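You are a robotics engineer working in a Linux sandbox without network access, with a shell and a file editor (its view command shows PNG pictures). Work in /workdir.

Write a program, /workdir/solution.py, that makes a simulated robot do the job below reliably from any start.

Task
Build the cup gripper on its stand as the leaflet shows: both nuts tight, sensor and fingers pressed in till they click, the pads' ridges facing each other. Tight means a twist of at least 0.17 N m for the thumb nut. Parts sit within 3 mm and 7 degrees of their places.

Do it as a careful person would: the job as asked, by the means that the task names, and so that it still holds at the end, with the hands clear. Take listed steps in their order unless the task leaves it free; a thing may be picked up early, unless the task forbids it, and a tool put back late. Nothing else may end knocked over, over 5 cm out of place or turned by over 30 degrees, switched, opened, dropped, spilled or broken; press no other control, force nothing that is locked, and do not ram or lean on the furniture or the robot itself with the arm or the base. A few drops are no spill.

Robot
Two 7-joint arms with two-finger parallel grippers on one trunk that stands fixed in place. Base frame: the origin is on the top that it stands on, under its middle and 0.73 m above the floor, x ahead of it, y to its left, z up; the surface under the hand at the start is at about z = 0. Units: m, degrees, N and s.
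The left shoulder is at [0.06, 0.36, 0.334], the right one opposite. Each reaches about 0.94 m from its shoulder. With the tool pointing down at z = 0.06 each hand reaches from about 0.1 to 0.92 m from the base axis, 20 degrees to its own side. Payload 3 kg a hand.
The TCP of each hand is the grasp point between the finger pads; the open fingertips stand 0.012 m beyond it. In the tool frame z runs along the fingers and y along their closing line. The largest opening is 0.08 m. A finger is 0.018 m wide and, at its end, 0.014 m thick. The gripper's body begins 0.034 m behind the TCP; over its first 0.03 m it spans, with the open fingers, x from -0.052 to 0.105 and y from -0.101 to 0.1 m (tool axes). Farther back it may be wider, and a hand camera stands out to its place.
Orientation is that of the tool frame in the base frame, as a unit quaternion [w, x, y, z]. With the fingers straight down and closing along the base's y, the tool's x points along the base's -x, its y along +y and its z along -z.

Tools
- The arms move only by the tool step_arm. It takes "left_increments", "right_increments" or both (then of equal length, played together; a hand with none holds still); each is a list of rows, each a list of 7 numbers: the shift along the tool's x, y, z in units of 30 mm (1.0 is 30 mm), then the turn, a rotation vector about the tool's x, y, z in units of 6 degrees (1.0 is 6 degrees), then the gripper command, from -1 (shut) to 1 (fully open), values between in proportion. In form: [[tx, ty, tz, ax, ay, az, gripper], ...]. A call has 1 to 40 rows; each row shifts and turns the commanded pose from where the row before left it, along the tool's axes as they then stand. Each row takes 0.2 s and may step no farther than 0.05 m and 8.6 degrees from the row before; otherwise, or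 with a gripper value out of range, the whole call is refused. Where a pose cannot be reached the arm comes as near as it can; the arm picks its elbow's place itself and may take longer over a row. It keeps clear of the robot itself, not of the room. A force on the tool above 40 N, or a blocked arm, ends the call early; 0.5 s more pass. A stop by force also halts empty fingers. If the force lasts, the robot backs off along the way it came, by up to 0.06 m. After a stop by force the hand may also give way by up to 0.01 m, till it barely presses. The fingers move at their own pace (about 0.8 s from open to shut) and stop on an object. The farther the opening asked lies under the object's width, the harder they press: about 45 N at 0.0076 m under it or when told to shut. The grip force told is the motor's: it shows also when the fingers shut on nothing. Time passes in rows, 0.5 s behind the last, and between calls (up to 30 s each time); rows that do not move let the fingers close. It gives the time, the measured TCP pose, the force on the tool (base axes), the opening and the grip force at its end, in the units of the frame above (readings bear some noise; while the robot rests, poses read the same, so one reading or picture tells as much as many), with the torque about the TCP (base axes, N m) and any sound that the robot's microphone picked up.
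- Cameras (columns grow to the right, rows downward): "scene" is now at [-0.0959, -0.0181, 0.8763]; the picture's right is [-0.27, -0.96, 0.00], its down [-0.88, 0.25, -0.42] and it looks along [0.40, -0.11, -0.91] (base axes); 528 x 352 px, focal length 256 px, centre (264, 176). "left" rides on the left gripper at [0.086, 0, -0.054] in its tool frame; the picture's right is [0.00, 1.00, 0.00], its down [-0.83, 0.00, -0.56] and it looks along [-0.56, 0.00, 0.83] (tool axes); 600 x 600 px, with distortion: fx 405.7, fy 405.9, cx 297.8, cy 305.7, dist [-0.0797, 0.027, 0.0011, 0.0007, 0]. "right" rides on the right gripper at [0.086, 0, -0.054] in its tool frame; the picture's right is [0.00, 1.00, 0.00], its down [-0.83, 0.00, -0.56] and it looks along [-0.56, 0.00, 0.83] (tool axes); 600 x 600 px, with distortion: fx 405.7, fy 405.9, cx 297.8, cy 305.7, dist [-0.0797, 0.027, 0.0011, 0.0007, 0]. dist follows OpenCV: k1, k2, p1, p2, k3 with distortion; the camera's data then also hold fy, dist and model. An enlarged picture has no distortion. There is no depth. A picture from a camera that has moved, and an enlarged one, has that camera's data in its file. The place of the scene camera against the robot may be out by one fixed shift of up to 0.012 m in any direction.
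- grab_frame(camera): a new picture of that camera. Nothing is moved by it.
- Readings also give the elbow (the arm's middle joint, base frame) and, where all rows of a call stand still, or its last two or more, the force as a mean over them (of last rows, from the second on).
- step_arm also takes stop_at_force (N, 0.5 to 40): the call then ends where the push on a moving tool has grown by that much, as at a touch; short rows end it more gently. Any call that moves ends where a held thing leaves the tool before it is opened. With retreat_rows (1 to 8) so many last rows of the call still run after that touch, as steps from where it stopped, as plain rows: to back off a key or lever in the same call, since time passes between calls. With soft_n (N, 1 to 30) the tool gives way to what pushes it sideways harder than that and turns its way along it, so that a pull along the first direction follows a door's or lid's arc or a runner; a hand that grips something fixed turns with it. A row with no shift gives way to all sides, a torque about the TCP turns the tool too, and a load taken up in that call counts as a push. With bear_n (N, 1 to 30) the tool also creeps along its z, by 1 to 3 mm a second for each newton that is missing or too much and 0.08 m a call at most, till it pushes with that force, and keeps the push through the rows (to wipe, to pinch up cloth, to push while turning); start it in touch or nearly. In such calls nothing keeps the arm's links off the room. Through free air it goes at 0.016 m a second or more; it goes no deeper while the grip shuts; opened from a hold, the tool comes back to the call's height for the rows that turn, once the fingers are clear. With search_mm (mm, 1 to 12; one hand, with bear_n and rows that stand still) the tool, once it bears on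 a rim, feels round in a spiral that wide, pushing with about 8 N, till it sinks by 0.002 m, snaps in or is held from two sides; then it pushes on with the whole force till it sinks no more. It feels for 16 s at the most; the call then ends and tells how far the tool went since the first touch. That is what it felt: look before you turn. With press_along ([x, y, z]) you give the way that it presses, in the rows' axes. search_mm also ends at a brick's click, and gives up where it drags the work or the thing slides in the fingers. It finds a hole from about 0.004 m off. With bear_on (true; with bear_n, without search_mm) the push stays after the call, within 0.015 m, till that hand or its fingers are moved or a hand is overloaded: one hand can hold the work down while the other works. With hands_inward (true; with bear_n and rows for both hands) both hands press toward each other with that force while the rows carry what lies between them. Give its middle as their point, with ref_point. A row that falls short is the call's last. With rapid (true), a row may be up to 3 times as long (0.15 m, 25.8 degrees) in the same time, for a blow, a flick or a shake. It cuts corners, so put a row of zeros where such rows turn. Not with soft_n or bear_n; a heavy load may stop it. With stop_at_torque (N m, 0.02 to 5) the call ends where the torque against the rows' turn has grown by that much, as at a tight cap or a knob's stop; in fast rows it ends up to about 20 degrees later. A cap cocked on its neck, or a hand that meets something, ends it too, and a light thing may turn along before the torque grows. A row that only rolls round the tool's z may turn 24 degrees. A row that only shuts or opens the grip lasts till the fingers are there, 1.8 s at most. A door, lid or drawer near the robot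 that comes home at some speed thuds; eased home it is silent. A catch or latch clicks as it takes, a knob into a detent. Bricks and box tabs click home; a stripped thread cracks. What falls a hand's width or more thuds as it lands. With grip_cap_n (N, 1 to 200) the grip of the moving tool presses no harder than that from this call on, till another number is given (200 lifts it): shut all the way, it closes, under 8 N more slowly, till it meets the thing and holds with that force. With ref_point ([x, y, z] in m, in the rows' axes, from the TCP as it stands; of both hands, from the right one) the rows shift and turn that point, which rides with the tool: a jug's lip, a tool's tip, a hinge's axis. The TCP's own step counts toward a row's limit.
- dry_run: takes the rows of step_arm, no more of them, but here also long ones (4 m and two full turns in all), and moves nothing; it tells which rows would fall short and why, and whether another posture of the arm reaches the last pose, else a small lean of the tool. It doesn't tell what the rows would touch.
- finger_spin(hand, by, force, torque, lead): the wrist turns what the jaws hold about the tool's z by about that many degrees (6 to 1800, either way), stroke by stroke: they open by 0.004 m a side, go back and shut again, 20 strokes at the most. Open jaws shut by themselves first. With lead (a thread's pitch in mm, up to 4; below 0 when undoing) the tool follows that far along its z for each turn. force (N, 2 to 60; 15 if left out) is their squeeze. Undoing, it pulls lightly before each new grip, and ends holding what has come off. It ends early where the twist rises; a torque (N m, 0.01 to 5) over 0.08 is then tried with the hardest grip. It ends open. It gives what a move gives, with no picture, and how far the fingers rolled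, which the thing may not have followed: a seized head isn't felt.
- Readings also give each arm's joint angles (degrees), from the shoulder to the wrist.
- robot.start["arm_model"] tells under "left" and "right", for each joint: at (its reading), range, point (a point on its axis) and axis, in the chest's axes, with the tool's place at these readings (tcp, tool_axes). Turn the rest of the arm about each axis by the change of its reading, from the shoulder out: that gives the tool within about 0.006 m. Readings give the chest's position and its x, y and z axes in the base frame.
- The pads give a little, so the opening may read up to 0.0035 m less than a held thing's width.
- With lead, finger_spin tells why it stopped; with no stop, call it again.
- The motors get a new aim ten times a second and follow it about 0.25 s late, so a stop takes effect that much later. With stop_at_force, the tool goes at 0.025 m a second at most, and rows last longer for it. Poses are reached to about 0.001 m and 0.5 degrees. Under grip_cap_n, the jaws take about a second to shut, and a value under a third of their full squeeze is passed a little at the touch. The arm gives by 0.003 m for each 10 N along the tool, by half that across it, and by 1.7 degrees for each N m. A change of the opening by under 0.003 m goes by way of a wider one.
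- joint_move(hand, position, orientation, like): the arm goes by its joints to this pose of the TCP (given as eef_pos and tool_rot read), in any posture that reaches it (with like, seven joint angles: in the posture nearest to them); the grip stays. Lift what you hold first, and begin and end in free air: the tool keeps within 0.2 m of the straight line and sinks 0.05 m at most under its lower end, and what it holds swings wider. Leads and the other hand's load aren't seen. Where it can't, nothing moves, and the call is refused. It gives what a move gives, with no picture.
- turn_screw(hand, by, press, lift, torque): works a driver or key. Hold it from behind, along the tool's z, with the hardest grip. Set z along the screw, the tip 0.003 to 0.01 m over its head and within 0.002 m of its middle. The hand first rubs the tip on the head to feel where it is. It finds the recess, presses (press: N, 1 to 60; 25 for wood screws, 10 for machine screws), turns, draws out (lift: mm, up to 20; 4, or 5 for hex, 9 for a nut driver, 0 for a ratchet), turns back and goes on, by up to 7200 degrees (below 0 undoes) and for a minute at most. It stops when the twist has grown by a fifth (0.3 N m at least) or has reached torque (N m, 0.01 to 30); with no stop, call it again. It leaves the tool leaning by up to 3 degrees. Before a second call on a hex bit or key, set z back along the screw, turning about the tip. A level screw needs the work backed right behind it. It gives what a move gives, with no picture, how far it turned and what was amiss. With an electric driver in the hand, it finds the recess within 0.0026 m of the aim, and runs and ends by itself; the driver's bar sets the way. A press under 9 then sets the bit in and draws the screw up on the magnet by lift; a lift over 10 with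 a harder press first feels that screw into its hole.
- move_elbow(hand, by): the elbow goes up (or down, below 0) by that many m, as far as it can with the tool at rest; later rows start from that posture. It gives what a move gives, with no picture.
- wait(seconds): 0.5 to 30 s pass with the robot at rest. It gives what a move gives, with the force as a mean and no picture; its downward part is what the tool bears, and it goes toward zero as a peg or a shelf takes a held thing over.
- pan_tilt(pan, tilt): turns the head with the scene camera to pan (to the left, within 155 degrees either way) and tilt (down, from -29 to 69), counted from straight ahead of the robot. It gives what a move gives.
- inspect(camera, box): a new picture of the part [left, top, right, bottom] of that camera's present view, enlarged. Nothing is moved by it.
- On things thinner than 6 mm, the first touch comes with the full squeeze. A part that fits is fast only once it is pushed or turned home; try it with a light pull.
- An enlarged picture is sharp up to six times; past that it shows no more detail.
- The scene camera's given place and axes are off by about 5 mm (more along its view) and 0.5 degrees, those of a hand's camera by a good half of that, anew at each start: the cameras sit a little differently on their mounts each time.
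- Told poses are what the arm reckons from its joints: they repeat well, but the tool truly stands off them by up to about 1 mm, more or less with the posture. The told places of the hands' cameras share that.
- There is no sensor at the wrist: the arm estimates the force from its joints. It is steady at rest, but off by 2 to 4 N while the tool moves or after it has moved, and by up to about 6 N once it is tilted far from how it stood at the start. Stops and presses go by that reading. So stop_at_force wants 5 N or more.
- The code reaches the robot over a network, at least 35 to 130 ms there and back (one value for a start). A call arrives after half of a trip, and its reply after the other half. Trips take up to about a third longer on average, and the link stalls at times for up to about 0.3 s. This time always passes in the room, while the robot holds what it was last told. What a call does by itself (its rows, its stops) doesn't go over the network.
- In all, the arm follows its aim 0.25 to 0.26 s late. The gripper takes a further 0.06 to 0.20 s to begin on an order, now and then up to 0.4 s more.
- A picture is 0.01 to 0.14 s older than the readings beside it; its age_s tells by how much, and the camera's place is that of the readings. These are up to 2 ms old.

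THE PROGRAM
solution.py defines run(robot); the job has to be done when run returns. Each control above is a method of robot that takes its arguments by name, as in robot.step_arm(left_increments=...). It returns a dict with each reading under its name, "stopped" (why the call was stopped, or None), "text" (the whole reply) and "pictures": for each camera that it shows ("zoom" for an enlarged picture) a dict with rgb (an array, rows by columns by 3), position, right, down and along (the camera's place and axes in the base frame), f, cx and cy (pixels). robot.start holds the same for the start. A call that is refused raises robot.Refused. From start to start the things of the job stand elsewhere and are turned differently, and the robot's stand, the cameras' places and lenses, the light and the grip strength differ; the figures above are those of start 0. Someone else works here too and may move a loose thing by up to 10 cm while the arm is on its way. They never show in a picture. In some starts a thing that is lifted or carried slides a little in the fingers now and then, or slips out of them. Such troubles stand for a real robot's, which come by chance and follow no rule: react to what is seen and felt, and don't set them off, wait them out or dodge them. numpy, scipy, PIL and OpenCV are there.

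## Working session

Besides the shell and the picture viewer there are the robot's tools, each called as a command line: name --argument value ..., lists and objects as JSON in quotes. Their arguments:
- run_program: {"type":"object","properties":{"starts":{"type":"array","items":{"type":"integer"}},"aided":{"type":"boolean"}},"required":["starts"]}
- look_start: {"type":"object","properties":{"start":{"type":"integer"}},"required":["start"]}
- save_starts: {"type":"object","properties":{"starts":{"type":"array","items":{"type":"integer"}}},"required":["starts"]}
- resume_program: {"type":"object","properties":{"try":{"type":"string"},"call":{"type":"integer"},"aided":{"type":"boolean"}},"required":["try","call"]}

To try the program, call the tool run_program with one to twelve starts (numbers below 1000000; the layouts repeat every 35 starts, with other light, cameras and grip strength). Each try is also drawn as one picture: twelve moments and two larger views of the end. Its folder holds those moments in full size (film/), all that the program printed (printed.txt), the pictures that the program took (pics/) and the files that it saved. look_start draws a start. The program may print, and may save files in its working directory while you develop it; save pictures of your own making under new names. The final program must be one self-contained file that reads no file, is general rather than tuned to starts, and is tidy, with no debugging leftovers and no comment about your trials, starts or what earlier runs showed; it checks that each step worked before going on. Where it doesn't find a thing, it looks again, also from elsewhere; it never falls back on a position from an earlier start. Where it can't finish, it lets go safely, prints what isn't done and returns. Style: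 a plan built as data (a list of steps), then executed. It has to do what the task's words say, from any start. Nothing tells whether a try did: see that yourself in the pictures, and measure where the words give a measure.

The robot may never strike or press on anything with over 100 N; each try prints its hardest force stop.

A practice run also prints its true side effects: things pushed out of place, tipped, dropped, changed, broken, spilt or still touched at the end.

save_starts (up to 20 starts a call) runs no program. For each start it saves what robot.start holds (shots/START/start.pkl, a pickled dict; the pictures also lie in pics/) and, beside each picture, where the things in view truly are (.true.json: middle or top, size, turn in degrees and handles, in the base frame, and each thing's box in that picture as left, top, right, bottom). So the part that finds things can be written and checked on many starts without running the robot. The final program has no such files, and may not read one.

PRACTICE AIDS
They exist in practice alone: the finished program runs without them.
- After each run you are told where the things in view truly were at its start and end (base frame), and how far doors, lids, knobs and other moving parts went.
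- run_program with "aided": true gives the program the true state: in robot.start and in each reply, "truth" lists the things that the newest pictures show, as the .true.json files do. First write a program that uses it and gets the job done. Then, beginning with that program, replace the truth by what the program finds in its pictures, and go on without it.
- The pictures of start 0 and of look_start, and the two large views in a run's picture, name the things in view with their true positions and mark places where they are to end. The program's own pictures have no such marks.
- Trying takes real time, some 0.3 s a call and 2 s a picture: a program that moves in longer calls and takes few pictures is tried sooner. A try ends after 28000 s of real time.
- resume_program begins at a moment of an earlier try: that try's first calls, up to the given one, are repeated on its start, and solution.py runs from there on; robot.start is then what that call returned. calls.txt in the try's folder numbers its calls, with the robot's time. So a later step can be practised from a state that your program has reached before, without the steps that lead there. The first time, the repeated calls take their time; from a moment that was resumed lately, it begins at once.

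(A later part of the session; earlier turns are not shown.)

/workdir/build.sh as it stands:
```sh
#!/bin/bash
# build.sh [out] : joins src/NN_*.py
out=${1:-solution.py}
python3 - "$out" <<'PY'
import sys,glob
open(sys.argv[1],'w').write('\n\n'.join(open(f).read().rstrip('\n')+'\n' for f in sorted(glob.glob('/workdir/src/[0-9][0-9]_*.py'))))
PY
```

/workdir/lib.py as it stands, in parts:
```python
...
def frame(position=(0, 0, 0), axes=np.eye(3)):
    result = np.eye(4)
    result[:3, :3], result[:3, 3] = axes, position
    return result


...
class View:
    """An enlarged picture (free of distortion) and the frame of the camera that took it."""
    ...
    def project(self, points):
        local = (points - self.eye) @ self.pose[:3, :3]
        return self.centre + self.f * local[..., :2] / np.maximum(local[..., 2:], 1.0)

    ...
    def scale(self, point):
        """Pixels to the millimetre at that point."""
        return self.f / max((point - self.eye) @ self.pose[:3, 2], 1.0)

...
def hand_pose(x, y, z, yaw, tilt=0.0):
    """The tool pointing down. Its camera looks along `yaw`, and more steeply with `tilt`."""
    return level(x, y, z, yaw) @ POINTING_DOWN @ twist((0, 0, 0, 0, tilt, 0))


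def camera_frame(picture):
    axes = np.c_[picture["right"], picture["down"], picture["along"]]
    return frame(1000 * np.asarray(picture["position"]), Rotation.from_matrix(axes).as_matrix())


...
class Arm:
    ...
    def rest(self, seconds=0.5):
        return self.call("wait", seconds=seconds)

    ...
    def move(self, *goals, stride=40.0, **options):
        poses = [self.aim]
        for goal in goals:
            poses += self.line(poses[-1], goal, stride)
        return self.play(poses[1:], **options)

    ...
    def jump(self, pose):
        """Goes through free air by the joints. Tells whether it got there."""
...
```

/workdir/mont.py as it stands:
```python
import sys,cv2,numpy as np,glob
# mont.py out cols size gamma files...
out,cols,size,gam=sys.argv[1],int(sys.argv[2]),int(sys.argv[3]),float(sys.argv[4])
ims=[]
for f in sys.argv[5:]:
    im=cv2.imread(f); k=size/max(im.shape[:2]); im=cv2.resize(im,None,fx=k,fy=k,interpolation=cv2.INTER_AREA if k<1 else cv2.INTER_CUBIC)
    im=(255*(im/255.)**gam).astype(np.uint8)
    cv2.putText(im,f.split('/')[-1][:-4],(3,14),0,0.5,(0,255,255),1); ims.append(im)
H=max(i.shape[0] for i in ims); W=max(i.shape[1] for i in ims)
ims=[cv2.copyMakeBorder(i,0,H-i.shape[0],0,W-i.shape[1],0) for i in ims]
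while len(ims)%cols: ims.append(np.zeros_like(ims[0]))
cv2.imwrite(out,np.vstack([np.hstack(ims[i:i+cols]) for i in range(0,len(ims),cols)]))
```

```bash
cd /workdir
./build.sh; cat >> solution.py <<'EOF'

def run(robot):
    import pickle
    L,R=Arm(robot,'left'),Arm(robot,'right')
    out=[];truth={}
    def note(r):
        for t in r.get('truth',[]): truth[t['name'],tuple(np.round(t['centre'],2))]=t
    note(robot.start)
    def park(a):
        b=np.radians(60); return hand_pose(60+420*np.cos(b),a.side*(360+420*np.sin(b)),380,60*a.side)
    for a in (L,R):
        a.move(frame((*a.pose[:2,3],380),a.pose[:3,:3]))
    for a in (L,R):
        if not a.jump(park(a)): print('no park')
    robot.pan_tilt(pan=0,tilt=65)
    r=robot.grab_frame(camera='scene'); p=r['pictures']['scene']; note(r)
    whole=View(p,camera_frame(p)); out.append(('whole',p,None))
    for x in (140,350,570):
        for y in (400,0,-400):
            c=whole.project(np.array([x,y,0.])); w=250*whole.scale(np.array([x,y,0.])); h=w*352/528
            c=np.clip(c,(w,h),(528-w,352-h))
            r=robot.inspect(camera='scene',box=[int(round(v)) for v in (c[0]-w,c[1]-h,c[0]+w,c[1]+h)]); note(r)
            out.append(('scene',r['pictures']['zoom'],None))
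    for a in (L,R):
        for x,y,yaw in ((450,400,0),(330,100,-45)):
            if not a.jump(hand_pose(x,y*a.side,350,yaw*a.side,25)): print('no jump',x,y)
            a.rest()
            for bx in ([0,70,350,420],[250,70,600,420]):
                r=robot.inspect(camera=a.name,box=bx); note(r)
                out.append((a.name,r['pictures']['zoom'],a.pose))
        a.jump(park(a))
    robot.pan_tilt(pan=0,tilt=-29)
    pickle.dump((out,list(truth.values())),open('survey.pkl','wb'))
EOF
```

```text
(no output)
```

run_program --starts '[0,1,2,3,4,5,6,7,8,9,10,11]' --aided true

```text
start 0: the program ran to its end; ended at 32 s after 34 calls; force stops 0; side effects: none; picture: runs/008_start0/film.png
truly, at the start (base frame, m): adapter disc middle [0.175, 0.194, 0.006], turned 123.0 degrees; light ring middle [0.119, -0.137, 0.005], turned -163.0 degrees; motor block middle [0.263, 0.143, 0.024], turned -89.0 degrees; rail housing middle [0.371, 0.05, 0.009], turned -68.0 degrees; cover plate middle [0.368, 0.192, 0.005], turned -87.0 degrees; toothed slide middle [0.348, -0.486, 0.011], turned 99.0 degrees; end stop middle [0.454, 0.116, 0.011], turned -168.0 degrees; toothed slide middle [0.254, -0.212, 0.011], turned -82.0 degrees; end stop middle [0.495, 0.157, 0.011], turned -41.0 degrees; cup pad middle [0.317, -0.329, 0.017], turned 147.0 degrees; thumb nut middle [0.451, -0.126, 0.008], turned 8.0 degrees; gripper finger middle [0.426, -0.29, 0.048], turned -80.0 degrees; thumb nut middle [0.488, -0.027, 0.008], turned -160.0 degrees; gripper finger middle [0.448, -0.412, 0.048], turned -80.0 degrees; leaflet middle [0.662, -0.052, 0.133], turned -95.0 degrees; parts holder middle [0.437, -0.351, 0.012], turned -80.0 degrees
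truly, at the end (base frame, m): adapter disc middle [0.175, 0.194, 0.006], turned 123.0 degrees; light ring middle [0.119, -0.137, 0.005], turned -163.0 degrees; motor block middle [0.263, 0.143, 0.024], turned -89.0 degrees; rail housing middle [0.371, 0.05, 0.009], turned -68.0 degrees; end stop middle [0.454, 0.116, 0.011], turned -168.0 degrees; toothed slide middle [0.254, -0.212, 0.011], turned -82.0 degrees; end stop middle [0.495, 0.157, 0.011], turned -41.0 degrees; thumb nut middle [0.451, -0.126, 0.008], turned 8.0 degrees; thumb nut middle [0.488, -0.027, 0.008], turned -160.0 degrees

start 1: the program ran to its end; ended at 35 s after 34 calls; force stops 0; side effects: none; picture: runs/008_start1/film.png
truly, at the start (base frame, m): adapter disc middle [0.402, 0.251, 0.006], turned -149.0 degrees; light ring middle [0.411, 0.461, 0.005], turned 4.0 degrees; motor block middle [0.328, 0.5, 0.024], turned -12.0 degrees; rail housing middle [0.283, 0.291, 0.009], turned 80.0 degrees; cover plate middle [0.456, 0.037, 0.005], turned 108.0 degrees; pinion middle [0.524, 0.41, 0.005], turned -80.0 degrees; toothed slide middle [0.16, -0.035, 0.011], turned 83.0 degrees; cup pad middle [0.228, 0.123, 0.017], turned 73.0 degrees; toothed slide middle [0.135, 0.077, 0.011], turned 38.0 degrees; cup pad middle [0.405, -0.347, 0.017], turned 90.0 degrees; thumb nut middle [0.642, -0.17, 0.008], turned 179.0 degrees; gripper finger middle [0.476, -0.07, 0.048], turned -83.0 degrees; thumb nut middle [0.37, -0.203, 0.008], turned 122.0 degrees; gripper finger middle [0.49, -0.193, 0.048], turned -83.0 degrees; cup sensor middle [0.411, -0.213, 0.016], turned -99.0 degrees; leaflet middle [0.662, 0.09, 0.133], turned -83.0 degrees
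truly, at the end (base frame, m): adapter disc middle [0.402, 0.251, 0.006], turned -149.0 degrees; light ring middle [0.411, 0.461, 0.005], turned 4.0 degrees; cover plate middle [0.456, 0.037, 0.005], turned 108.0 degrees; pinion middle [0.524, 0.41, 0.005], turned -80.0 degrees; toothed slide middle [0.16, -0.035, 0.011], turned 83.0 degrees; cup pad middle [0.228, 0.123, 0.017], turned 73.0 degrees; toothed slide middle [0.135, 0.077, 0.011], turned 38.0 degrees; end stop middle [0.219, 0.193, 0.011], turned 3.0 degrees

start 2: the program ran to its end; ended at 35 s after 34 calls; force stops 0; side effects: none; picture: runs/008_start2/film.png
truly, at the start (base frame, m): adapter disc middle [0.358, 0.06, 0.006], turned -93.0 degrees; light ring middle [0.325, 0.206, 0.005], turned 107.0 degrees; motor block middle [0.315, 0.38, 0.024], turned -48.0 degrees; rail housing middle [0.448, 0.13, 0.009], turned 82.0 degrees; cover plate middle [0.474, 0.382, 0.005], turned 167.0 degrees; toothed slide middle [0.359, -0.186, 0.011], turned 28.0 degrees; cup pad middle [0.264, -0.075, 0.017], turned -1.0 degrees; toothed slide middle [0.244, -0.33, 0.011], turned 101.0 degrees; cup pad middle [0.559, -0.418, 0.017], turned -7.0 degrees; gripper finger middle [0.478, -0.305, 0.048], turned -90.0 degrees; gripper finger middle [0.477, -0.429, 0.048], turned -90.0 degrees; cup sensor middle [0.395, -0.347, 0.016], turned -116.0 degrees; leaflet middle [0.667, -0.019, 0.133], turned -85.0 degrees; parts holder middle [0.478, -0.367, 0.012], turned -90.0 degrees
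truly, at the end (base frame, m): adapter disc middle [0.358, 0.06, 0.006], turned -93.0 degrees; pinion middle [0.268, 0.077, 0.005], turned 84.0 degrees; cup pad middle [0.264, -0.075, 0.017], turned -1.0 degrees; end stop middle [0.136, 0.211, 0.011], turned -1.0 degrees; thumb nut middle [0.251, -0.25, 0.008], turned 99.0 degrees; thumb nut middle [0.448, -0.056, 0.008], turned -56.0 degrees

start 3: the program ran to its end; ended at 33 s after 34 calls; force stops 0; side effects: none; picture: runs/008_start3/film.png
truly, at the start (base frame, m): adapter disc middle [0.14, 0.141, 0.006], turned 174.0 degrees; light ring middle [0.377, 0.417, 0.005], turned -154.0 degrees; motor block middle [0.249, 0.383, 0.024], turned 37.0 degrees; rail housing middle [0.251, 0.087, 0.009], turned -87.0 degrees; cover plate middle [0.357, 0.22, 0.005], turned 102.0 degrees; toothed slide middle [0.03, -0.12, 0.011], turned -8.0 degrees; cup pad middle [0.517, -0.339, 0.017], turned -113.0 degrees; toothed slide middle [0.313, -0.076, 0.011], turned 30.0 degrees; cup pad middle [0.157, -0.154, 0.017], turned 70.0 degrees; thumb nut middle [0.509, 0.139, 0.008], turned 112.0 degrees; gripper finger middle [0.507, -0.037, 0.048], turned -103.0 degrees; gripper finger middle [0.478, -0.158, 0.048], turned -103.0 degrees; leaflet middle [0.676, 0.067, 0.133], turned -87.0 degrees; parts holder middle [0.493, -0.098, 0.012], turned -103.0 degrees; notebook middle [0.66, 0.57, 0.007], turned -78.0 degrees
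truly, at the end (base frame, m): adapter disc middle [0.14, 0.141, 0.006], turned 174.0 degrees; rail housing middle [0.251, 0.087, 0.009], turned -87.0 degrees; toothed slide middle [0.03, -0.12, 0.011], turned -8.0 degrees; toothed slide middle [0.313, -0.076, 0.011], turned 30.0 degrees; cup pad middle [0.157, -0.154, 0.017], turned 70.0 degrees; thumb nut middle [0.509, 0.139, 0.008], turned 112.0 degrees; thumb nut middle [0.178, -0.102, 0.008], turned 95.0 degrees; cup sensor middle [0.235, -0.121, 0.016], turned -105.0 degrees

start 4: the program ran to its end; ended at 34 s after 34 calls; force stops 0; side effects: none; picture: runs/008_start4/film.png
truly, at the start (base frame, m): adapter disc middle [0.26, 0.334, 0.006], turned -90.0 degrees; light ring middle [0.308, 0.463, 0.005], turned 154.0 degrees; motor block middle [0.47, 0.429, 0.024], turned 69.0 degrees; rail housing middle [0.222, 0.07, 0.009], turned -85.0 degrees; cover plate middle [0.415, 0.174, 0.005], turned 36.0 degrees; toothed slide middle [0.109, -0.196, 0.011], turned 10.0 degrees; end stop middle [0.304, 0.2, 0.011], turned 65.0 degrees; cup pad middle [0.418, -0.072, 0.017], turned -86.0 degrees; toothed slide middle [0.289, -0.349, 0.011], turned -123.0 degrees; end stop middle [0.387, 0.25, 0.011], turned -180.0 degrees; cup pad middle [0.479, -0.372, 0.017], turned 79.0 degrees; thumb nut middle [0.334, -0.128, 0.008], turned 9.0 degrees; gripper finger middle [0.434, -0.147, 0.048], turned -88.0 degrees; thumb nut middle [0.276, -0.111, 0.008], turned 116.0 degrees; gripper finger middle [0.438, -0.271, 0.048], turned -88.0 degrees; cup sensor middle [0.546, -0.22, 0.016], turned 1.0 degrees
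truly, at the end (base frame, m): rail housing middle [0.222, 0.07, 0.009], turned -85.0 degrees; cover plate middle [0.415, 0.174, 0.005], turned 36.0 degrees; pinion middle [0.281, 0.16, 0.005], turned 154.0 degrees; toothed slide middle [0.109, -0.196, 0.011], turned 10.0 degrees; cup pad middle [0.418, -0.072, 0.017], turned -86.0 degrees; thumb nut middle [0.334, -0.128, 0.008], turned 9.0 degrees; gripper finger middle [0.434, -0.147, 0.048], turned -88.0 degrees; thumb nut middle [0.276, -0.111, 0.008], turned 116.0 degrees; cup sensor middle [0.546, -0.22, 0.016], turned 1.0 degrees

start 5: the program ran to its end; ended at 33 s after 34 calls; force stops 0; side effects: none; picture: runs/008_start5/film.png
truly, at the start (base frame, m): adapter disc middle [0.494, 0.351, 0.006], turned -41.0 degrees; light ring middle [0.211, 0.285, 0.005], turned -7.0 degrees; motor block middle [0.407, 0.484, 0.024], turned -3.0 degrees; rail housing middle [0.336, 0.335, 0.009], turned 67.0 degrees; cover plate middle [0.53, 0.457, 0.005], turned -17.0 degrees; pinion middle [0.441, 0.181, 0.005], turned 36.0 degrees; toothed slide middle [0.413, -0.261, 0.011], turned 166.0 degrees; end stop middle [0.509, 0.526, 0.011], turned -103.0 degrees; cup pad middle [0.323, -0.12, 0.017], turned -150.0 degrees; toothed slide middle [0.159, -0.145, 0.011], turned 146.0 degrees; cup pad middle [0.229, 0.105, 0.017], turned -49.0 degrees; thumb nut middle [0.253, 0.182, 0.008], turned 176.0 degrees; gripper finger middle [0.503, -0.003, 0.048], turned -126.0 degrees; thumb nut middle [0.427, 0.106, 0.008], turned 1.0 degrees; gripper finger middle [0.43, -0.104, 0.048], turned -126.0 degrees; cup sensor middle [0.53, -0.266, 0.016], turned 98.0 degrees
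truly, at the end (base frame, m): adapter disc middle [0.494, 0.351, 0.006], turned -41.0 degrees; motor block middle [0.407, 0.484, 0.024], turned -3.0 degrees; rail housing middle [0.336, 0.335, 0.009], turned 67.0 degrees; cover plate middle [0.53, 0.457, 0.005], turned -17.0 degrees; pinion middle [0.441, 0.181, 0.005], turned 36.0 degrees; end stop middle [0.509, 0.526, 0.011], turned -103.0 degrees; cup pad middle [0.323, -0.12, 0.017], turned -150.0 degrees; toothed slide middle [0.159, -0.145, 0.011], turned 146.0 degrees; cup pad middle [0.229, 0.105, 0.017], turned -49.0 degrees; thumb nut middle [0.253, 0.182, 0.008], turned 176.0 degrees; gripper finger middle [0.503, -0.003, 0.048], turned -126.0 degrees; thumb nut middle [0.427, 0.106, 0.008], turned 1.0 degrees

start 6: the program ran to its end; ended at 33 s after 34 calls; force stops 0; side effects: none; picture: runs/008_start6/film.png
truly, at the start (base frame, m): adapter disc middle [0.214, -0.036, 0.006], turned 141.0 degrees; light ring middle [0.274, 0.107, 0.005], turned 84.0 degrees; motor block middle [0.311, 0.494, 0.024], turned 10.0 degrees; rail housing middle [0.175, 0.139, 0.009], turned 99.0 degrees; cover plate middle [0.412, 0.194, 0.005], turned 31.0 degrees; toothed slide middle [0.29, -0.236, 0.011], turned 163.0 degrees; end stop middle [0.233, 0.461, 0.011], turned -115.0 degrees; cup pad middle [0.176, -0.272, 0.017], turned -91.0 degrees; toothed slide middle [0.474, 0.082, 0.011], turned -8.0 degrees; end stop middle [0.502, 0.191, 0.011], turned -7.0 degrees; cup pad middle [0.201, -0.146, 0.017], turned -65.0 degrees; thumb nut middle [0.377, -0.297, 0.008], turned -58.0 degrees; gripper finger middle [0.451, -0.073, 0.048], turned -74.0 degrees; thumb nut middle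 [0.115, -0.233, 0.008], turned 37.0 degrees; gripper finger middle [0.484, -0.192, 0.048], turned -74.0 degrees; cup sensor middle [0.548, -0.309, 0.016], turned 103.0 degrees
truly, at the end (base frame, m): adapter disc middle [0.214, -0.036, 0.006], turned 141.0 degrees; light ring middle [0.274, 0.107, 0.005], turned 84.0 degrees; rail housing middle [0.175, 0.139, 0.009], turned 99.0 degrees; toothed slide middle [0.29, -0.236, 0.011], turned 163.0 degrees; cup pad middle [0.176, -0.272, 0.017], turned -91.0 degrees; cup pad middle [0.201, -0.146, 0.017], turned -65.0 degrees

start 7: the program ran to its end; ended at 34 s after 34 calls; force stops 0; side effects: none; picture: runs/008_start7/film.png
truly, at the start (base frame, m): adapter disc middle [0.336, 0.303, 0.006], turned -62.0 degrees; light ring middle [0.251, -0.004, 0.005], turned -51.0 degrees; motor block middle [0.238, 0.32, 0.024], turned 34.0 degrees; rail housing middle [0.592, 0.226, 0.009], turned -158.0 degrees; cover plate middle [0.14, 0.07, 0.005], turned -31.0 degrees; toothed slide middle [0.351, -0.259, 0.011], turned -35.0 degrees; cup pad middle [0.189, -0.082, 0.017], turned 65.0 degrees; toothed slide middle [0.25, -0.223, 0.011], turned 87.0 degrees; cup pad middle [0.298, -0.38, 0.017], turned -8.0 degrees; thumb nut middle [0.488, 0.071, 0.008], turned -48.0 degrees; gripper finger middle [0.487, -0.193, 0.048], turned -88.0 degrees; thumb nut middle [0.454, -0.039, 0.008], turned 120.0 degrees; gripper finger middle [0.492, -0.317, 0.048], turned -88.0 degrees; cup sensor middle [0.487, -0.45, 0.016], turned 119.0 degrees; leaflet middle [0.674, -0.074, 0.133], turned -97.0 degrees; parts holder middle [0.49, -0.255, 0.012], turned -88.0 degrees
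truly, at the end (base frame, m): light ring middle [0.251, -0.004, 0.005], turned -51.0 degrees; rail housing middle [0.592, 0.226, 0.009], turned -158.0 degrees; cover plate middle [0.14, 0.07, 0.005], turned -31.0 degrees; cup pad middle [0.189, -0.082, 0.017], turned 65.0 degrees; toothed slide middle [0.25, -0.223, 0.011], turned 87.0 degrees; thumb nut middle [0.488, 0.071, 0.008], turned -48.0 degrees; thumb nut middle [0.454, -0.039, 0.008], turned 120.0 degrees

start 8: the program ran to its end; ended at 32 s after 34 calls; force stops 0; side effects: none; picture: runs/008_start8/film.png
truly, at the start (base frame, m): adapter disc middle [0.333, 0.169, 0.006], turned -126.0 degrees; light ring middle [0.465, 0.261, 0.005], turned 71.0 degrees; motor block middle [0.218, 0.373, 0.024], turned 78.0 degrees; rail housing middle [0.318, 0.516, 0.009], turned 169.0 degrees; cover plate middle [0.45, 0.15, 0.005], turned -29.0 degrees; toothed slide middle [0.429, -0.33, 0.011], turned -27.0 degrees; cup pad middle [0.276, 0.079, 0.017], turned 151.0 degrees; toothed slide middle [0.098, -0.089, 0.011], turned 52.0 degrees; end stop middle [0.536, 0.254, 0.011], turned 139.0 degrees; cup pad middle [0.177, -0.045, 0.017], turned -170.0 degrees; thumb nut middle [0.154, -0.192, 0.008], turned -112.0 degrees; gripper finger middle [0.32, -0.076, 0.048], turned -69.0 degrees; thumb nut middle [0.48, -0.003, 0.008], turned 89.0 degrees; gripper finger middle [0.364, -0.191, 0.048], turned -69.0 degrees; leaflet middle [0.682, 0.064, 0.133], turned -94.0 degrees
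truly, at the end (base frame, m): light ring middle [0.465, 0.261, 0.005], turned 71.0 degrees; cover plate middle [0.45, 0.15, 0.005], turned -29.0 degrees; pinion middle [0.231, 0.046, 0.005], turned -175.0 degrees; cup pad middle [0.276, 0.079, 0.017], turned 151.0 degrees; toothed slide middle [0.098, -0.089, 0.011], turned 52.0 degrees; end stop middle [0.536, 0.254, 0.011], turned 139.0 degrees; cup pad middle [0.177, -0.045, 0.017], turned -170.0 degrees; thumb nut middle [0.154, -0.192, 0.008], turned -112.0 degrees; gripper finger middle [0.32, -0.076, 0.048], turned -69.0 degrees; thumb nut middle [0.48, -0.003, 0.008], turned 89.0 degrees; cup sensor middle [0.232, 0.007, 0.016], turned -66.0 degrees

start 9: the program ran to its end; ended at 33 s after 34 calls; force stops 0; side effects: none; picture: runs/008_start9/film.png
truly, at the start (base frame, m): adapter disc middle [0.191, 0.258, 0.006], turned -157.0 degrees; light ring middle [0.445, 0.05, 0.005], turned -141.0 degrees; motor block middle [0.338, 0.409, 0.024], turned 87.0 degrees; rail housing middle [0.406, 0.207, 0.009], turned 165.0 degrees; cover plate middle [0.243, 0.151, 0.005], turned -105.0 degrees; toothed slide middle [0.244, -0.332, 0.011], turned 31.0 degrees; end stop middle [0.485, 0.452, 0.011], turned 144.0 degrees; cup pad middle [0.116, -0.079, 0.017], turned -52.0 degrees; toothed slide middle [0.323, -0.087, 0.011], turned 71.0 degrees; end stop middle [0.416, 0.332, 0.011], turned 0.0 degrees; cup pad middle [0.248, -0.089, 0.017], turned -24.0 degrees; thumb nut middle [0.418, -0.395, 0.008], turned 165.0 degrees; gripper finger middle [0.486, -0.149, 0.048], turned -90.0 degrees; thumb nut middle [0.434, -0.031, 0.008], turned 179.0 degrees; gripper finger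 middle [0.486, -0.273, 0.048], turned -90.0 degrees; leaflet middle [0.66, -0.038, 0.133], turned -81.0 degrees
truly, at the end (base frame, m): adapter disc middle [0.191, 0.258, 0.006], turned -157.0 degrees; cover plate middle [0.243, 0.151, 0.005], turned -105.0 degrees; pinion middle [0.114, 0.17, 0.005], turned -10.0 degrees; cup pad middle [0.116, -0.079, 0.017], turned -52.0 degrees; toothed slide middle [0.323, -0.087, 0.011], turned 71.0 degrees; cup pad middle [0.248, -0.089, 0.017], turned -24.0 degrees; thumb nut middle [0.434, -0.031, 0.008], turned 179.0 degrees

start 10: the program ran to its end; ended at 32 s after 34 calls; force stops 0; side effects: none; picture: runs/008_start10/film.png
truly, at the start (base frame, m): adapter disc middle [0.255, 0.093, 0.006], turned -19.0 degrees; light ring middle [0.148, 0.105, 0.005], turned -136.0 degrees; motor block middle [0.474, 0.292, 0.024], turned -3.0 degrees; rail housing middle [0.389, 0.134, 0.009], turned 99.0 degrees; cover plate middle [0.421, 0.416, 0.005], turned -71.0 degrees; toothed slide middle [0.362, -0.382, 0.011], turned 61.0 degrees; cup pad middle [0.276, -0.202, 0.017], turned -75.0 degrees; toothed slide middle [0.359, -0.142, 0.011], turned 177.0 degrees; cup pad middle [0.593, -0.352, 0.017], turned -171.0 degrees; thumb nut middle [0.222, -0.037, 0.008], turned 111.0 degrees; gripper finger middle [0.458, -0.284, 0.048], turned -87.0 degrees; thumb nut middle [0.273, -0.354, 0.008], turned 43.0 degrees; gripper finger middle [0.464, -0.408, 0.048], turned -87.0 degrees; cup sensor middle [0.541, -0.415, 0.016], turned 17.0 degrees; leaflet middle [0.691, 0.017, 0.133], turned -89.0 degrees; parts holder middle [0.461, -0.346, 0.012], turned -87.0 degrees
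truly, at the end (base frame, m): adapter disc middle [0.255, 0.093, 0.006], turned -19.0 degrees; light ring middle [0.148, 0.105, 0.005], turned -136.0 degrees; motor block middle [0.474, 0.292, 0.024], turned -3.0 degrees; rail housing middle [0.389, 0.134, 0.009], turned 99.0 degrees; pinion middle [0.23, 0.165, 0.005], turned 123.0 degrees; end stop middle [0.165, 0.221, 0.011], turned 28.0 degrees; cup pad middle [0.276, -0.202, 0.017], turned -75.0 degrees; toothed slide middle [0.359, -0.142, 0.011], turned 177.0 degrees; thumb nut middle [0.222, -0.037, 0.008], turned 111.0 degrees

start 11: the program ran to its end; ended at 32 s after 34 calls; force stops 0; side effects: none; picture: runs/008_start11/film.png
truly, at the start (base frame, m): adapter disc middle [0.248, 0.323, 0.006], turned -139.0 degrees; light ring middle [0.165, 0.103, 0.005], turned -143.0 degrees; motor block middle [0.364, 0.34, 0.024], turned -79.0 degrees; rail housing middle [0.3, 0.179, 0.009], turned -89.0 degrees; cover plate middle [0.535, 0.031, 0.005], turned 111.0 degrees; pinion middle [0.546, 0.261, 0.005], turned 33.0 degrees; toothed slide middle [0.27, -0.155, 0.011], turned 33.0 degrees; cup pad middle [0.219, -0.003, 0.017], turned 46.0 degrees; toothed slide middle [0.499, -0.102, 0.011], turned 107.0 degrees; cup pad middle [0.199, -0.35, 0.017], turned -6.0 degrees; gripper finger middle [0.476, -0.319, 0.048], turned -81.0 degrees; gripper finger middle [0.495, -0.442, 0.048], turned -81.0 degrees; cup sensor middle [0.387, -0.351, 0.016], turned -28.0 degrees; leaflet middle [0.691, 0.028, 0.133], turned -89.0 degrees; parts holder middle [0.485, -0.381, 0.012], turned -81.0 degrees
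truly, at the end (base frame, m): light ring middle [0.165, 0.103, 0.005], turned -143.0 degrees; rail housing middle [0.3, 0.179, 0.009], turned -89.0 degrees; cover plate middle [0.535, 0.031, 0.005], turned 111.0 degrees; pinion middle [0.546, 0.261, 0.005], turned 33.0 degrees; toothed slide middle [0.27, -0.155, 0.011], turned 33.0 degrees; cup pad middle [0.219, -0.003, 0.017], turned 46.0 degrees; toothed slide middle [0.499, -0.102, 0.011], turned 107.0 degrees; end stop middle [0.276, -0.074, 0.011], turned 6.0 degrees
```

```bash
cd /workdir; ls -la --time-style=full-iso runs/008_start*/solution.py | cut -c30-; ls runs/008_start3 . ; df -h . | tail -1; python3 mont.py v/a.png 5 360 1 runs/008_start6/pics/0[0-9][1-9]*.png runs/008_start6/pics/0[1-9]0*.png
```

```text
6 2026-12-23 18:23:46.499876076 +0000 runs/008_start0/solution.py
6 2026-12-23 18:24:38.665183717 +0000 runs/008_start1/solution.py
6 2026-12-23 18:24:36.520522693 +0000 runs/008_start10/solution.py
6 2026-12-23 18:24:36.813140503 +0000 runs/008_start11/solution.py
6 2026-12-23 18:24:38.950193131 +0000 runs/008_start2/solution.py
6 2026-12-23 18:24:11.390111639 +0000 runs/008_start3/solution.py
6 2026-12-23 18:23:45.691187957 +0000 runs/008_start4/solution.py
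6 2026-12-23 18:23:46.730229591 +0000 runs/008_start5/solution.py
6 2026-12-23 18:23:46.797814459 +0000 runs/008_start6/solution.py
6 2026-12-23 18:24:07.947448136 +0000 runs/008_start7/solution.py
6 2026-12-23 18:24:10.587053084 +0000 runs/008_start8/solution.py
6 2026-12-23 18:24:11.073138692 +0000 runs/008_start9/solution.py
.:
build.sh
dev.py
lib.py
mont.py
pics
runs
shots
solution.py
src
start0
t_fit.py
t_lay.py
t_lay2.py
v

runs/008_start3:
calls.txt
film
film.png
pics
printed.txt
solution.py
survey.pkl
/dev/vda        252G  1.9G   80G   3% /
```

run_program --starts '[12,13,14,15,16,17,18,19,20,21,22,23]' --aided true

```text
start 12: the program ran to its end; ended at 33 s after 34 calls; force stops 0; side effects: none; picture: runs/009_start12/film.png
truly, at the start (base frame, m): adapter disc middle [0.573, 0.055, 0.006], turned 3.0 degrees; light ring middle [0.417, -0.038, 0.005], turned 36.0 degrees; motor block middle [0.129, 0.079, 0.024], turned 145.0 degrees; rail housing middle [0.215, 0.253, 0.009], turned -109.0 degrees; cover plate middle [0.198, -0.088, 0.005], turned -9.0 degrees; pinion middle [0.479, 0.08, 0.005], turned 119.0 degrees; toothed slide middle [0.251, -0.557, 0.011], turned -134.0 degrees; end stop middle [0.507, -0.207, 0.011], turned -46.0 degrees; cup pad middle [0.198, -0.219, 0.017], turned -20.0 degrees; toothed slide middle [0.406, -0.259, 0.011], turned 47.0 degrees; cup pad middle [0.301, -0.421, 0.017], turned -80.0 degrees; thumb nut middle [0.288, -0.2, 0.008], turned -164.0 degrees; gripper finger middle [0.422, -0.363, 0.048], turned -59.0 degrees; thumb nut middle [0.316, -0.312, 0.008], turned -173.0 degrees; gripper finger middle [0.485, -0.469, 0.048], turned -59.0 degrees; leaflet middle [0.695, -0.227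, 0.133], turned -91.0 degrees
truly, at the end (base frame, m): adapter disc middle [0.573, 0.055, 0.006], turned 3.0 degrees; light ring middle [0.417, -0.038, 0.005], turned 36.0 degrees; motor block middle [0.129, 0.079, 0.024], turned 145.0 degrees; rail housing middle [0.215, 0.253, 0.009], turned -109.0 degrees; cover plate middle [0.198, -0.088, 0.005], turned -9.0 degrees; pinion middle [0.479, 0.08, 0.005], turned 119.0 degrees; end stop middle [0.507, -0.207, 0.011], turned -46.0 degrees; cup pad middle [0.198, -0.219, 0.017], turned -20.0 degrees; toothed slide middle [0.406, -0.259, 0.011], turned 47.0 degrees; thumb nut middle [0.288, -0.2, 0.008], turned -164.0 degrees

start 13: the program ran to its end; ended at 33 s after 34 calls; force stops 0; side effects: none; picture: runs/009_start13/film.png
truly, at the start (base frame, m): adapter disc middle [0.253, -0.125, 0.006], turned -149.0 degrees; light ring middle [0.495, -0.003, 0.005], turned 106.0 degrees; motor block middle [0.208, 0.039, 0.024], turned 33.0 degrees; rail housing middle [0.334, 0.137, 0.009], turned 119.0 degrees; cover plate middle [0.306, 0.298, 0.005], turned 142.0 degrees; toothed slide middle [0.062, -0.156, 0.011], turned 9.0 degrees; end stop middle [0.398, 0.254, 0.011], turned 22.0 degrees; cup pad middle [0.406, -0.186, 0.017], turned 43.0 degrees; toothed slide middle [0.492, -0.249, 0.011], turned 175.0 degrees; end stop middle [0.573, 0.203, 0.011], turned -89.0 degrees; cup pad middle [0.528, -0.169, 0.017], turned 76.0 degrees; thumb nut middle [0.462, -0.092, 0.008], turned -3.0 degrees; gripper finger middle [0.34, -0.186, 0.048], turned -90.0 degrees; thumb nut middle [0.505, -0.523, 0.008], turned 157.0 degrees; gripper finger middle [0.34, -0.31, 0.048],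 turned -90.0 degrees; cup sensor middle [0.407, -0.276, 0.016], turned -118.0 degrees
truly, at the end (base frame, m): adapter disc middle [0.253, -0.125, 0.006], turned -149.0 degrees; light ring middle [0.495, -0.003, 0.005], turned 106.0 degrees; motor block middle [0.208, 0.039, 0.024], turned 33.0 degrees; rail housing middle [0.334, 0.137, 0.009], turned 119.0 degrees; pinion middle [0.278, 0.018, 0.005], turned 83.0 degrees; toothed slide middle [0.062, -0.156, 0.011], turned 9.0 degrees; toothed slide middle [0.492, -0.249, 0.011], turned 175.0 degrees; end stop middle [0.573, 0.203, 0.011], turned -89.0 degrees; cup pad middle [0.528, -0.169, 0.017], turned 76.0 degrees; thumb nut middle [0.462, -0.092, 0.008], turned -3.0 degrees; thumb nut middle [0.505, -0.523, 0.008], turned 157.0 degrees

start 14: the program ran to its end; ended at 32 s after 34 calls; force stops 0; side effects: none; picture: runs/009_start14/film.png
truly, at the start (base frame, m): adapter disc middle [0.253, 0.225, 0.006], turned 29.0 degrees; light ring middle [0.345, 0.225, 0.005], turned 103.0 degrees; motor block middle [0.135, 0.23, 0.024], turned 171.0 degrees; rail housing middle [0.261, 0.059, 0.009], turned 82.0 degrees; cover plate middle [0.502, 0.16, 0.005], turned -111.0 degrees; pinion middle [0.471, 0.04, 0.005], turned 169.0 degrees; toothed slide middle [0.246, -0.127, 0.011], turned 18.0 degrees; end stop middle [0.3, 0.353, 0.011], turned -63.0 degrees; cup pad middle [0.353, -0.185, 0.017], turned 81.0 degrees; toothed slide middle [0.445, -0.346, 0.011], turned -63.0 degrees; end stop middle [0.287, 0.436, 0.011], turned 65.0 degrees; cup pad middle [0.098, -0.198, 0.017], turned -59.0 degrees; thumb nut middle [0.343, -0.033, 0.008], turned -100.0 degrees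; gripper finger middle [0.48, -0.079, 0.048], turned -93.0 degrees; thumb nut middle [0.217, -0.2, 0.008], turned -93.0 degrees; gripper finger middle [0.474, -0.203, 0.048], turned -93.0 degrees
truly, at the end (base frame, m): adapter disc middle [0.253, 0.225, 0.006], turned 29.0 degrees; motor block middle [0.135, 0.23, 0.024], turned 171.0 degrees; rail housing middle [0.261, 0.059, 0.009], turned 82.0 degrees; cover plate middle [0.502, 0.16, 0.005], turned -111.0 degrees; pinion middle [0.471, 0.04, 0.005], turned 169.0 degrees; toothed slide middle [0.246, -0.127, 0.011], turned 18.0 degrees; cup pad middle [0.098, -0.198, 0.017], turned -59.0 degrees; thumb nut middle [0.343, -0.033, 0.008], turned -100.0 degrees; gripper finger middle [0.48, -0.079, 0.048], turned -93.0 degrees; thumb nut middle [0.217, -0.2, 0.008], turned -93.0 degrees; gripper finger middle [0.474, -0.203, 0.048], turned -93.0 degrees

start 15: the program ran to its end; ended at 32 s after 34 calls; force stops 0; side effects: none; picture: runs/009_start15/film.png
truly, at the start (base frame, m): adapter disc middle [0.13, 0.219, 0.006], turned -120.0 degrees; light ring middle [0.474, 0.292, 0.005], turned 140.0 degrees; motor block middle [0.296, 0.297, 0.024], turned 73.0 degrees; rail housing middle [0.37, 0.455, 0.009], turned -94.0 degrees; cover plate middle [0.583, 0.463, 0.005], turned 65.0 degrees; toothed slide middle [0.119, 0.036, 0.011], turned -74.0 degrees; end stop middle [0.473, 0.194, 0.011], turned 141.0 degrees; cup pad middle [0.332, -0.005, 0.017], turned -93.0 degrees; toothed slide middle [0.216, 0.087, 0.011], turned 126.0 degrees; cup pad middle [0.433, -0.189, 0.017], turned -23.0 degrees; thumb nut middle [0.457, -0.276, 0.008], turned 135.0 degrees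; gripper finger middle [0.49, 0.024, 0.048], turned -103.0 degrees; thumb nut middle [0.188, -0.151, 0.008], turned -48.0 degrees; gripper finger middle [0.462, -0.097, 0.048], turned -103.0 degrees; cup sensor middle [0.443, 0.116, 0.016], turned 146.0 degrees; parts holder middle [0.476, -0.036, 0.012], turned -103.0 degrees
truly, at the end (base frame, m): adapter disc middle [0.13, 0.219, 0.006], turned -120.0 degrees; light ring middle [0.474, 0.292, 0.005], turned 140.0 degrees; cover plate middle [0.583, 0.463, 0.005], turned 65.0 degrees; toothed slide middle [0.119, 0.036, 0.011], turned -74.0 degrees; end stop middle [0.473, 0.194, 0.011], turned 141.0 degrees; cup pad middle [0.332, -0.005, 0.017], turned -93.0 degrees; toothed slide middle [0.216, 0.087, 0.011], turned 126.0 degrees; thumb nut middle [0.188, -0.151, 0.008], turned -48.0 degrees

start 16: the program ran to its end; ended at 35 s after 34 calls; force stops 0; side effects: none; picture: runs/009_start16/film.png
truly, at the start (base frame, m): adapter disc middle [0.116, 0.132, 0.006], turned -68.0 degrees; light ring middle [0.112, 0.031, 0.005], turned 108.0 degrees; motor block middle [0.221, 0.307, 0.024], turned 144.0 degrees; rail housing middle [0.353, 0.192, 0.009], turned -98.0 degrees; cover plate middle [0.5, 0.252, 0.005], turned -77.0 degrees; toothed slide middle [0.261, -0.196, 0.011], turned -60.0 degrees; cup pad middle [0.336, -0.49, 0.017], turned -70.0 degrees; toothed slide middle [0.423, -0.135, 0.011], turned -47.0 degrees; cup pad middle [0.299, -0.317, 0.017], turned -92.0 degrees; gripper finger middle [0.405, -0.256, 0.048], turned -90.0 degrees; gripper finger middle [0.405, -0.38, 0.048], turned -90.0 degrees; leaflet middle [0.607, -0.081, 0.133], turned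 -84.0 degrees; parts holder middle [0.405, -0.318, 0.012], turned -90.0 degrees
truly, at the end (base frame, m): adapter disc middle [0.116, 0.132, 0.006], turned -68.0 degrees; light ring middle [0.112, 0.031, 0.005], turned 108.0 degrees; rail housing middle [0.353, 0.192, 0.009], turned -98.0 degrees; cover plate middle [0.5, 0.252, 0.005], turned -77.0 degrees; toothed slide middle [0.261, -0.196, 0.011], turned -60.0 degrees; toothed slide middle [0.423, -0.135, 0.011], turned -47.0 degrees; end stop middle [0.199, -0.03, 0.011], turned -46.0 degrees; thumb nut middle [0.398, -0.034, 0.008], turned -124.0 degrees

start 17: the program ran to its end; ended at 33 s after 34 calls; force stops 0; side effects: none; picture: runs/009_start17/film.png
truly, at the start (base frame, m): adapter disc middle [0.237, 0.307, 0.006], turned -167.0 degrees; light ring middle [0.266, 0.199, 0.005], turned -95.0 degrees; motor block middle [0.304, 0.016, 0.024], turned 140.0 degrees; rail housing middle [0.39, 0.327, 0.009], turned -147.0 degrees; cover plate middle [0.512, -0.053, 0.005], turned -112.0 degrees; toothed slide middle [0.132, 0.015, 0.011], turned -97.0 degrees; end stop middle [0.423, -0.112, 0.011], turned -4.0 degrees; cup pad middle [0.255, -0.315, 0.017], turned 160.0 degrees; toothed slide middle [0.131, -0.193, 0.011], turned -70.0 degrees; cup pad middle [0.55, -0.507, 0.017], turned 149.0 degrees; thumb nut middle [0.329, -0.245, 0.008], turned -155.0 degrees; gripper finger middle [0.483, -0.322, 0.048], turned -118.0 degrees; thumb nut middle [0.314, -0.388, 0.008], turned 14.0 degrees; gripper finger middle [0.424, -0.431, 0.048], turned -118.0 degrees; cup sensor middle [0.524, -0.059, 0.026], turned -91.0 degrees; leaflet middle [0.676, -0.098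, 0.133], turned -89.0 degrees
truly, at the end (base frame, m): light ring middle [0.266, 0.199, 0.005], turned -95.0 degrees; motor block middle [0.304, 0.016, 0.024], turned 140.0 degrees; cover plate middle [0.512, -0.053, 0.005], turned -112.0 degrees; pinion middle [0.15, 0.153, 0.005], turned 174.0 degrees; toothed slide middle [0.132, 0.015, 0.011], turned -97.0 degrees; toothed slide middle [0.131, -0.193, 0.011], turned -70.0 degrees; end stop middle [0.318, 0.111, 0.011], turned -77.0 degrees; cup sensor middle [0.524, -0.059, 0.026], turned -91.0 degrees

start 18: the program ran to its end; ended at 32 s after 34 calls; force stops 0; side effects: none; picture: runs/009_start18/film.png
truly, at the start (base frame, m): adapter disc middle [0.223, -0.009, 0.006], turned -51.0 degrees; light ring middle [0.175, 0.158, 0.005], turned -42.0 degrees; motor block middle [0.302, 0.45, 0.024], turned 113.0 degrees; rail housing middle [0.279, 0.308, 0.009], turned 94.0 degrees; cover plate middle [0.435, 0.07, 0.005], turned -173.0 degrees; pinion middle [0.501, 0.052, 0.005], turned 147.0 degrees; toothed slide middle [0.333, -0.117, 0.011], turned 83.0 degrees; cup pad middle [0.339, -0.327, 0.017], turned -105.0 degrees; toothed slide middle [0.366, -0.449, 0.011], turned 111.0 degrees; cup pad middle [0.212, -0.142, 0.017], turned -151.0 degrees; thumb nut middle [0.198, -0.2, 0.008], turned 72.0 degrees; gripper finger middle [0.425, -0.161, 0.048], turned -90.0 degrees; gripper finger middle [0.425, -0.285, 0.048], turned -90.0 degrees; cup sensor middle [0.485, -0.204, 0.007], turned 78.0 degrees; leaflet middle [0.64, 0.049, 0.133], turned -93.0 degrees; parts holder middle [0.425, -0.223, 0.012], turned -90.0 degrees
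truly, at the end (base frame, m): adapter disc middle [0.223, -0.009, 0.006], turned -51.0 degrees; light ring middle [0.175, 0.158, 0.005], turned -42.0 degrees; pinion middle [0.501, 0.052, 0.005], turned 147.0 degrees; toothed slide middle [0.333, -0.117, 0.011], turned 83.0 degrees; cup pad middle [0.212, -0.142, 0.017], turned -151.0 degrees; thumb nut middle [0.198, -0.2, 0.008], turned 72.0 degrees; thumb nut middle [0.26, -0.086, 0.008], turned -175.0 degrees

start 19: the program ran to its end; ended at 33 s after 34 calls; force stops 0; side effects: none; picture: runs/009_start19/film.png
truly, at the start (base frame, m): adapter disc middle [0.186, 0.066, 0.006], turned 127.0 degrees; motor block middle [0.503, 0.273, 0.024], turned -167.0 degrees; rail housing middle [0.398, 0.33, 0.009], turned -83.0 degrees; cover plate middle [0.165, 0.224, 0.005], turned 61.0 degrees; toothed slide middle [0.23, -0.049, 0.011], turned -96.0 degrees; end stop middle [0.445, 0.025, 0.011], turned -140.0 degrees; cup pad middle [0.323, -0.222, 0.017], turned 131.0 degrees; toothed slide middle [0.408, -0.091, 0.011], turned -146.0 degrees; end stop middle [0.512, 0.409, 0.011], turned -169.0 degrees; cup pad middle [0.538, -0.275, 0.017], turned 98.0 degrees; thumb nut middle [0.284, -0.166, 0.008], turned 23.0 degrees; gripper finger middle [0.436, -0.181, 0.048], turned -82.0 degrees; thumb nut middle [0.488, -0.101, 0.008], turned 121.0 degrees; gripper finger middle [0.454, -0.303, 0.048], turned -82.0 degrees; leaflet middle [0.7, 0.093, 0.133], turned -88.0 degrees; parts holder middle [0.445, -0.242, 0.012], turned -82.0 degrees
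truly, at the end (base frame, m): adapter disc middle [0.186, 0.066, 0.006], turned 127.0 degrees; motor block middle [0.503, 0.273, 0.024], turned -167.0 degrees; rail housing middle [0.398, 0.33, 0.009], turned -83.0 degrees; cover plate middle [0.165, 0.224, 0.005], turned 61.0 degrees; toothed slide middle [0.23, -0.049, 0.011], turned -96.0 degrees; end stop middle [0.445, 0.025, 0.011], turned -140.0 degrees; toothed slide middle [0.408, -0.091, 0.011], turned -146.0 degrees; end stop middle [0.512, 0.409, 0.011], turned -169.0 degrees; thumb nut middle [0.284, -0.166, 0.008], turned 23.0 degrees; cup sensor middle [0.332, -0.026, 0.016], turned -170.0 degrees

start 20: the program ran to its end; ended at 33 s after 34 calls; force stops 0; side effects: none; picture: runs/009_start20/film.png
truly, at the start (base frame, m): adapter disc middle [0.394, -0.179, 0.006], turned 110.0 degrees; light ring middle [0.251, -0.004, 0.005], turned 124.0 degrees; motor block middle [0.36, 0.054, 0.024], turned -148.0 degrees; rail housing middle [0.17, 0.2, 0.009], turned -157.0 degrees; cover plate middle [0.364, 0.151, 0.005], turned -168.0 degrees; toothed slide middle [0.126, -0.183, 0.011], turned -141.0 degrees; end stop middle [0.505, 0.168, 0.011], turned 1.0 degrees; toothed slide middle [0.468, -0.023, 0.011], turned -58.0 degrees; cup pad middle [0.259, -0.297, 0.017], turned 168.0 degrees; thumb nut middle [0.543, -0.028, 0.008], turned -77.0 degrees; gripper finger middle [0.513, -0.315, 0.048], turned -108.0 degrees; gripper finger middle [0.475, -0.433, 0.048], turned -108.0 degrees; cup sensor middle [0.536, -0.419, 0.007], turned -106.0 degrees; leaflet middle [0.682, 0.038, 0.133], turned -89.0 degrees; parts holder middle [0.494, -0.374, 0.012], turned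 -108.0 degrees
truly, at the end (base frame, m): light ring middle [0.251, -0.004, 0.005], turned 124.0 degrees; motor block middle [0.36, 0.054, 0.024], turned -148.0 degrees; rail housing middle [0.17, 0.2, 0.009], turned -157.0 degrees; toothed slide middle [0.126, -0.183, 0.011], turned -141.0 degrees; end stop middle [0.505, 0.168, 0.011], turned 1.0 degrees; toothed slide middle [0.468, -0.023, 0.011], turned -58.0 degrees; thumb nut middle [0.543, -0.028, 0.008], turned -77.0 degrees; thumb nut middle [0.256, -0.078, 0.008], turned 49.0 degrees

start 21: the program ran to its end; ended at 35 s after 34 calls; force stops 0; side effects: none; picture: runs/009_start21/film.png
truly, at the start (base frame, m): adapter disc middle [0.15, 0.183, 0.006], turned 50.0 degrees; light ring middle [0.599, 0.349, 0.005], turned -94.0 degrees; motor block middle [0.273, 0.338, 0.024], turned 60.0 degrees; rail housing middle [0.36, 0.225, 0.009], turned -86.0 degrees; cover plate middle [0.517, 0.229, 0.005], turned -33.0 degrees; toothed slide middle [0.101, -0.161, 0.011], turned 75.0 degrees; end stop middle [0.058, 0.191, 0.011], turned -120.0 degrees; cup pad middle [0.152, -0.05, 0.017], turned -115.0 degrees; toothed slide middle [0.621, -0.25, 0.011], turned 164.0 degrees; end stop middle [0.632, 0.281, 0.011], turned -160.0 degrees; cup pad middle [0.336, -0.203, 0.017], turned 103.0 degrees; thumb nut middle [0.429, 0.176, 0.008], turned 29.0 degrees; gripper finger middle [0.461, -0.183, 0.048], turned -90.0 degrees; thumb nut middle [0.28, -0.014, 0.008], turned 21.0 degrees; gripper finger middle [0.461, -0.307, 0.048], turned -90.0 degrees; leaflet middle [0.692, 0.035, 0.133], turned -89.0 degrees
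truly, at the end (base frame, m): adapter disc middle [0.15, 0.183, 0.006], turned 50.0 degrees; light ring middle [0.599, 0.349, 0.005], turned -94.0 degrees; cover plate middle [0.517, 0.229, 0.005], turned -33.0 degrees; toothed slide middle [0.101, -0.161, 0.011], turned 75.0 degrees; cup pad middle [0.152, -0.05, 0.017], turned -115.0 degrees; end stop middle [0.632, 0.281, 0.011], turned -160.0 degrees; thumb nut middle [0.28, -0.014, 0.008], turned 21.0 degrees

start 22: the program ran to its end; ended at 35 s after 34 calls; force stops 0; side effects: none; picture: runs/009_start22/film.png
truly, at the start (base frame, m): adapter disc middle [0.136, 0.028, 0.006], turned -165.0 degrees; light ring middle [0.081, 0.138, 0.005], turned 95.0 degrees; motor block middle [0.254, 0.294, 0.024], turned -91.0 degrees; rail housing middle [0.384, 0.245, 0.009], turned -71.0 degrees; cover plate middle [0.379, 0.465, 0.005], turned 164.0 degrees; pinion middle [0.478, 0.256, 0.005], turned -163.0 degrees; toothed slide middle [0.263, 0.139, 0.011], turned 151.0 degrees; end stop middle [0.436, 0.376, 0.011], turned -75.0 degrees; cup pad middle [0.247, -0.124, 0.017], turned -128.0 degrees; toothed slide middle [0.304, -0.323, 0.011], turned 99.0 degrees; end stop middle [0.622, 0.262, 0.011], turned 49.0 degrees; cup pad middle [0.268, 0.004, 0.017], turned -39.0 degrees; thumb nut middle [0.519, -0.308, 0.008], turned 21.0 degrees; gripper finger middle [0.354, -0.099, 0.048], turned -71.0 degrees; thumb nut middle [0.272, 0.056, 0.008], turned 105.0 degrees; gripper finger middle [0.394, -0.217, 0.048], turned -71.0 degrees
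truly, at the end (base frame, m): adapter disc middle [0.136, 0.028, 0.006], turned -165.0 degrees; light ring middle [0.081, 0.138, 0.005], turned 95.0 degrees; rail housing middle [0.384, 0.245, 0.009], turned -71.0 degrees; pinion middle [0.478, 0.256, 0.005], turned -163.0 degrees; toothed slide middle [0.263, 0.139, 0.011], turned 151.0 degrees; end stop middle [0.436, 0.376, 0.011], turned -75.0 degrees; cup pad middle [0.247, -0.124, 0.017], turned -128.0 degrees; end stop middle [0.622, 0.262, 0.011], turned 49.0 degrees; cup pad middle [0.268, 0.004, 0.017], turned -39.0 degrees; gripper finger middle [0.354, -0.099, 0.048], turned -71.0 degrees; thumb nut middle [0.272, 0.056, 0.008], turned 105.0 degrees

start 23: the program ran to its end; ended at 33 s after 34 calls; force stops 0; side effects: none; picture: runs/009_start23/film.png
truly, at the start (base frame, m): adapter disc middle [0.379, 0.036, 0.006], turned -55.0 degrees; light ring middle [0.199, 0.255, 0.005], turned 108.0 degrees; rail housing middle [0.377, 0.324, 0.009], turned 76.0 degrees; cover plate middle [0.372, 0.493, 0.005], turned -142.0 degrees; toothed slide middle [0.328, -0.084, 0.011], turned 28.0 degrees; cup pad middle [0.472, -0.301, 0.017], turned 143.0 degrees; toothed slide middle [0.137, -0.208, 0.011], turned 33.0 degrees; end stop middle [0.479, 0.18, 0.011], turned 110.0 degrees; cup pad middle [0.319, -0.202, 0.017], turned -93.0 degrees; thumb nut middle [0.183, 0.1, 0.008], turned 154.0 degrees; gripper finger middle [0.48, -0.075, 0.048], turned -96.0 degrees; thumb nut middle [0.521, 0.108, 0.008], turned -54.0 degrees; gripper finger middle [0.467, -0.198, 0.048], turned -96.0 degrees; leaflet middle [0.654, 0.105, 0.133], turned -91.0 degrees; parts holder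 middle [0.473, -0.137, 0.012], turned -96.0 degrees
truly, at the end (base frame, m): adapter disc middle [0.379, 0.036, 0.006], turned -55.0 degrees; light ring middle [0.199, 0.255, 0.005], turned 108.0 degrees; rail housing middle [0.377, 0.324, 0.009], turned 76.0 degrees; cover plate middle [0.372, 0.493, 0.005], turned -142.0 degrees; toothed slide middle [0.328, -0.084, 0.011], turned 28.0 degrees; toothed slide middle [0.137, -0.208, 0.011], turned 33.0 degrees; end stop middle [0.479, 0.18, 0.011], turned 110.0 degrees; cup pad middle [0.319, -0.202, 0.017], turned -93.0 degrees; thumb nut middle [0.183, 0.1, 0.008], turned 154.0 degrees; thumb nut middle [0.521, 0.108, 0.008], turned -54.0 degrees; cup sensor middle [0.304, 0.049, 0.016], turned 172.0 degrees
```

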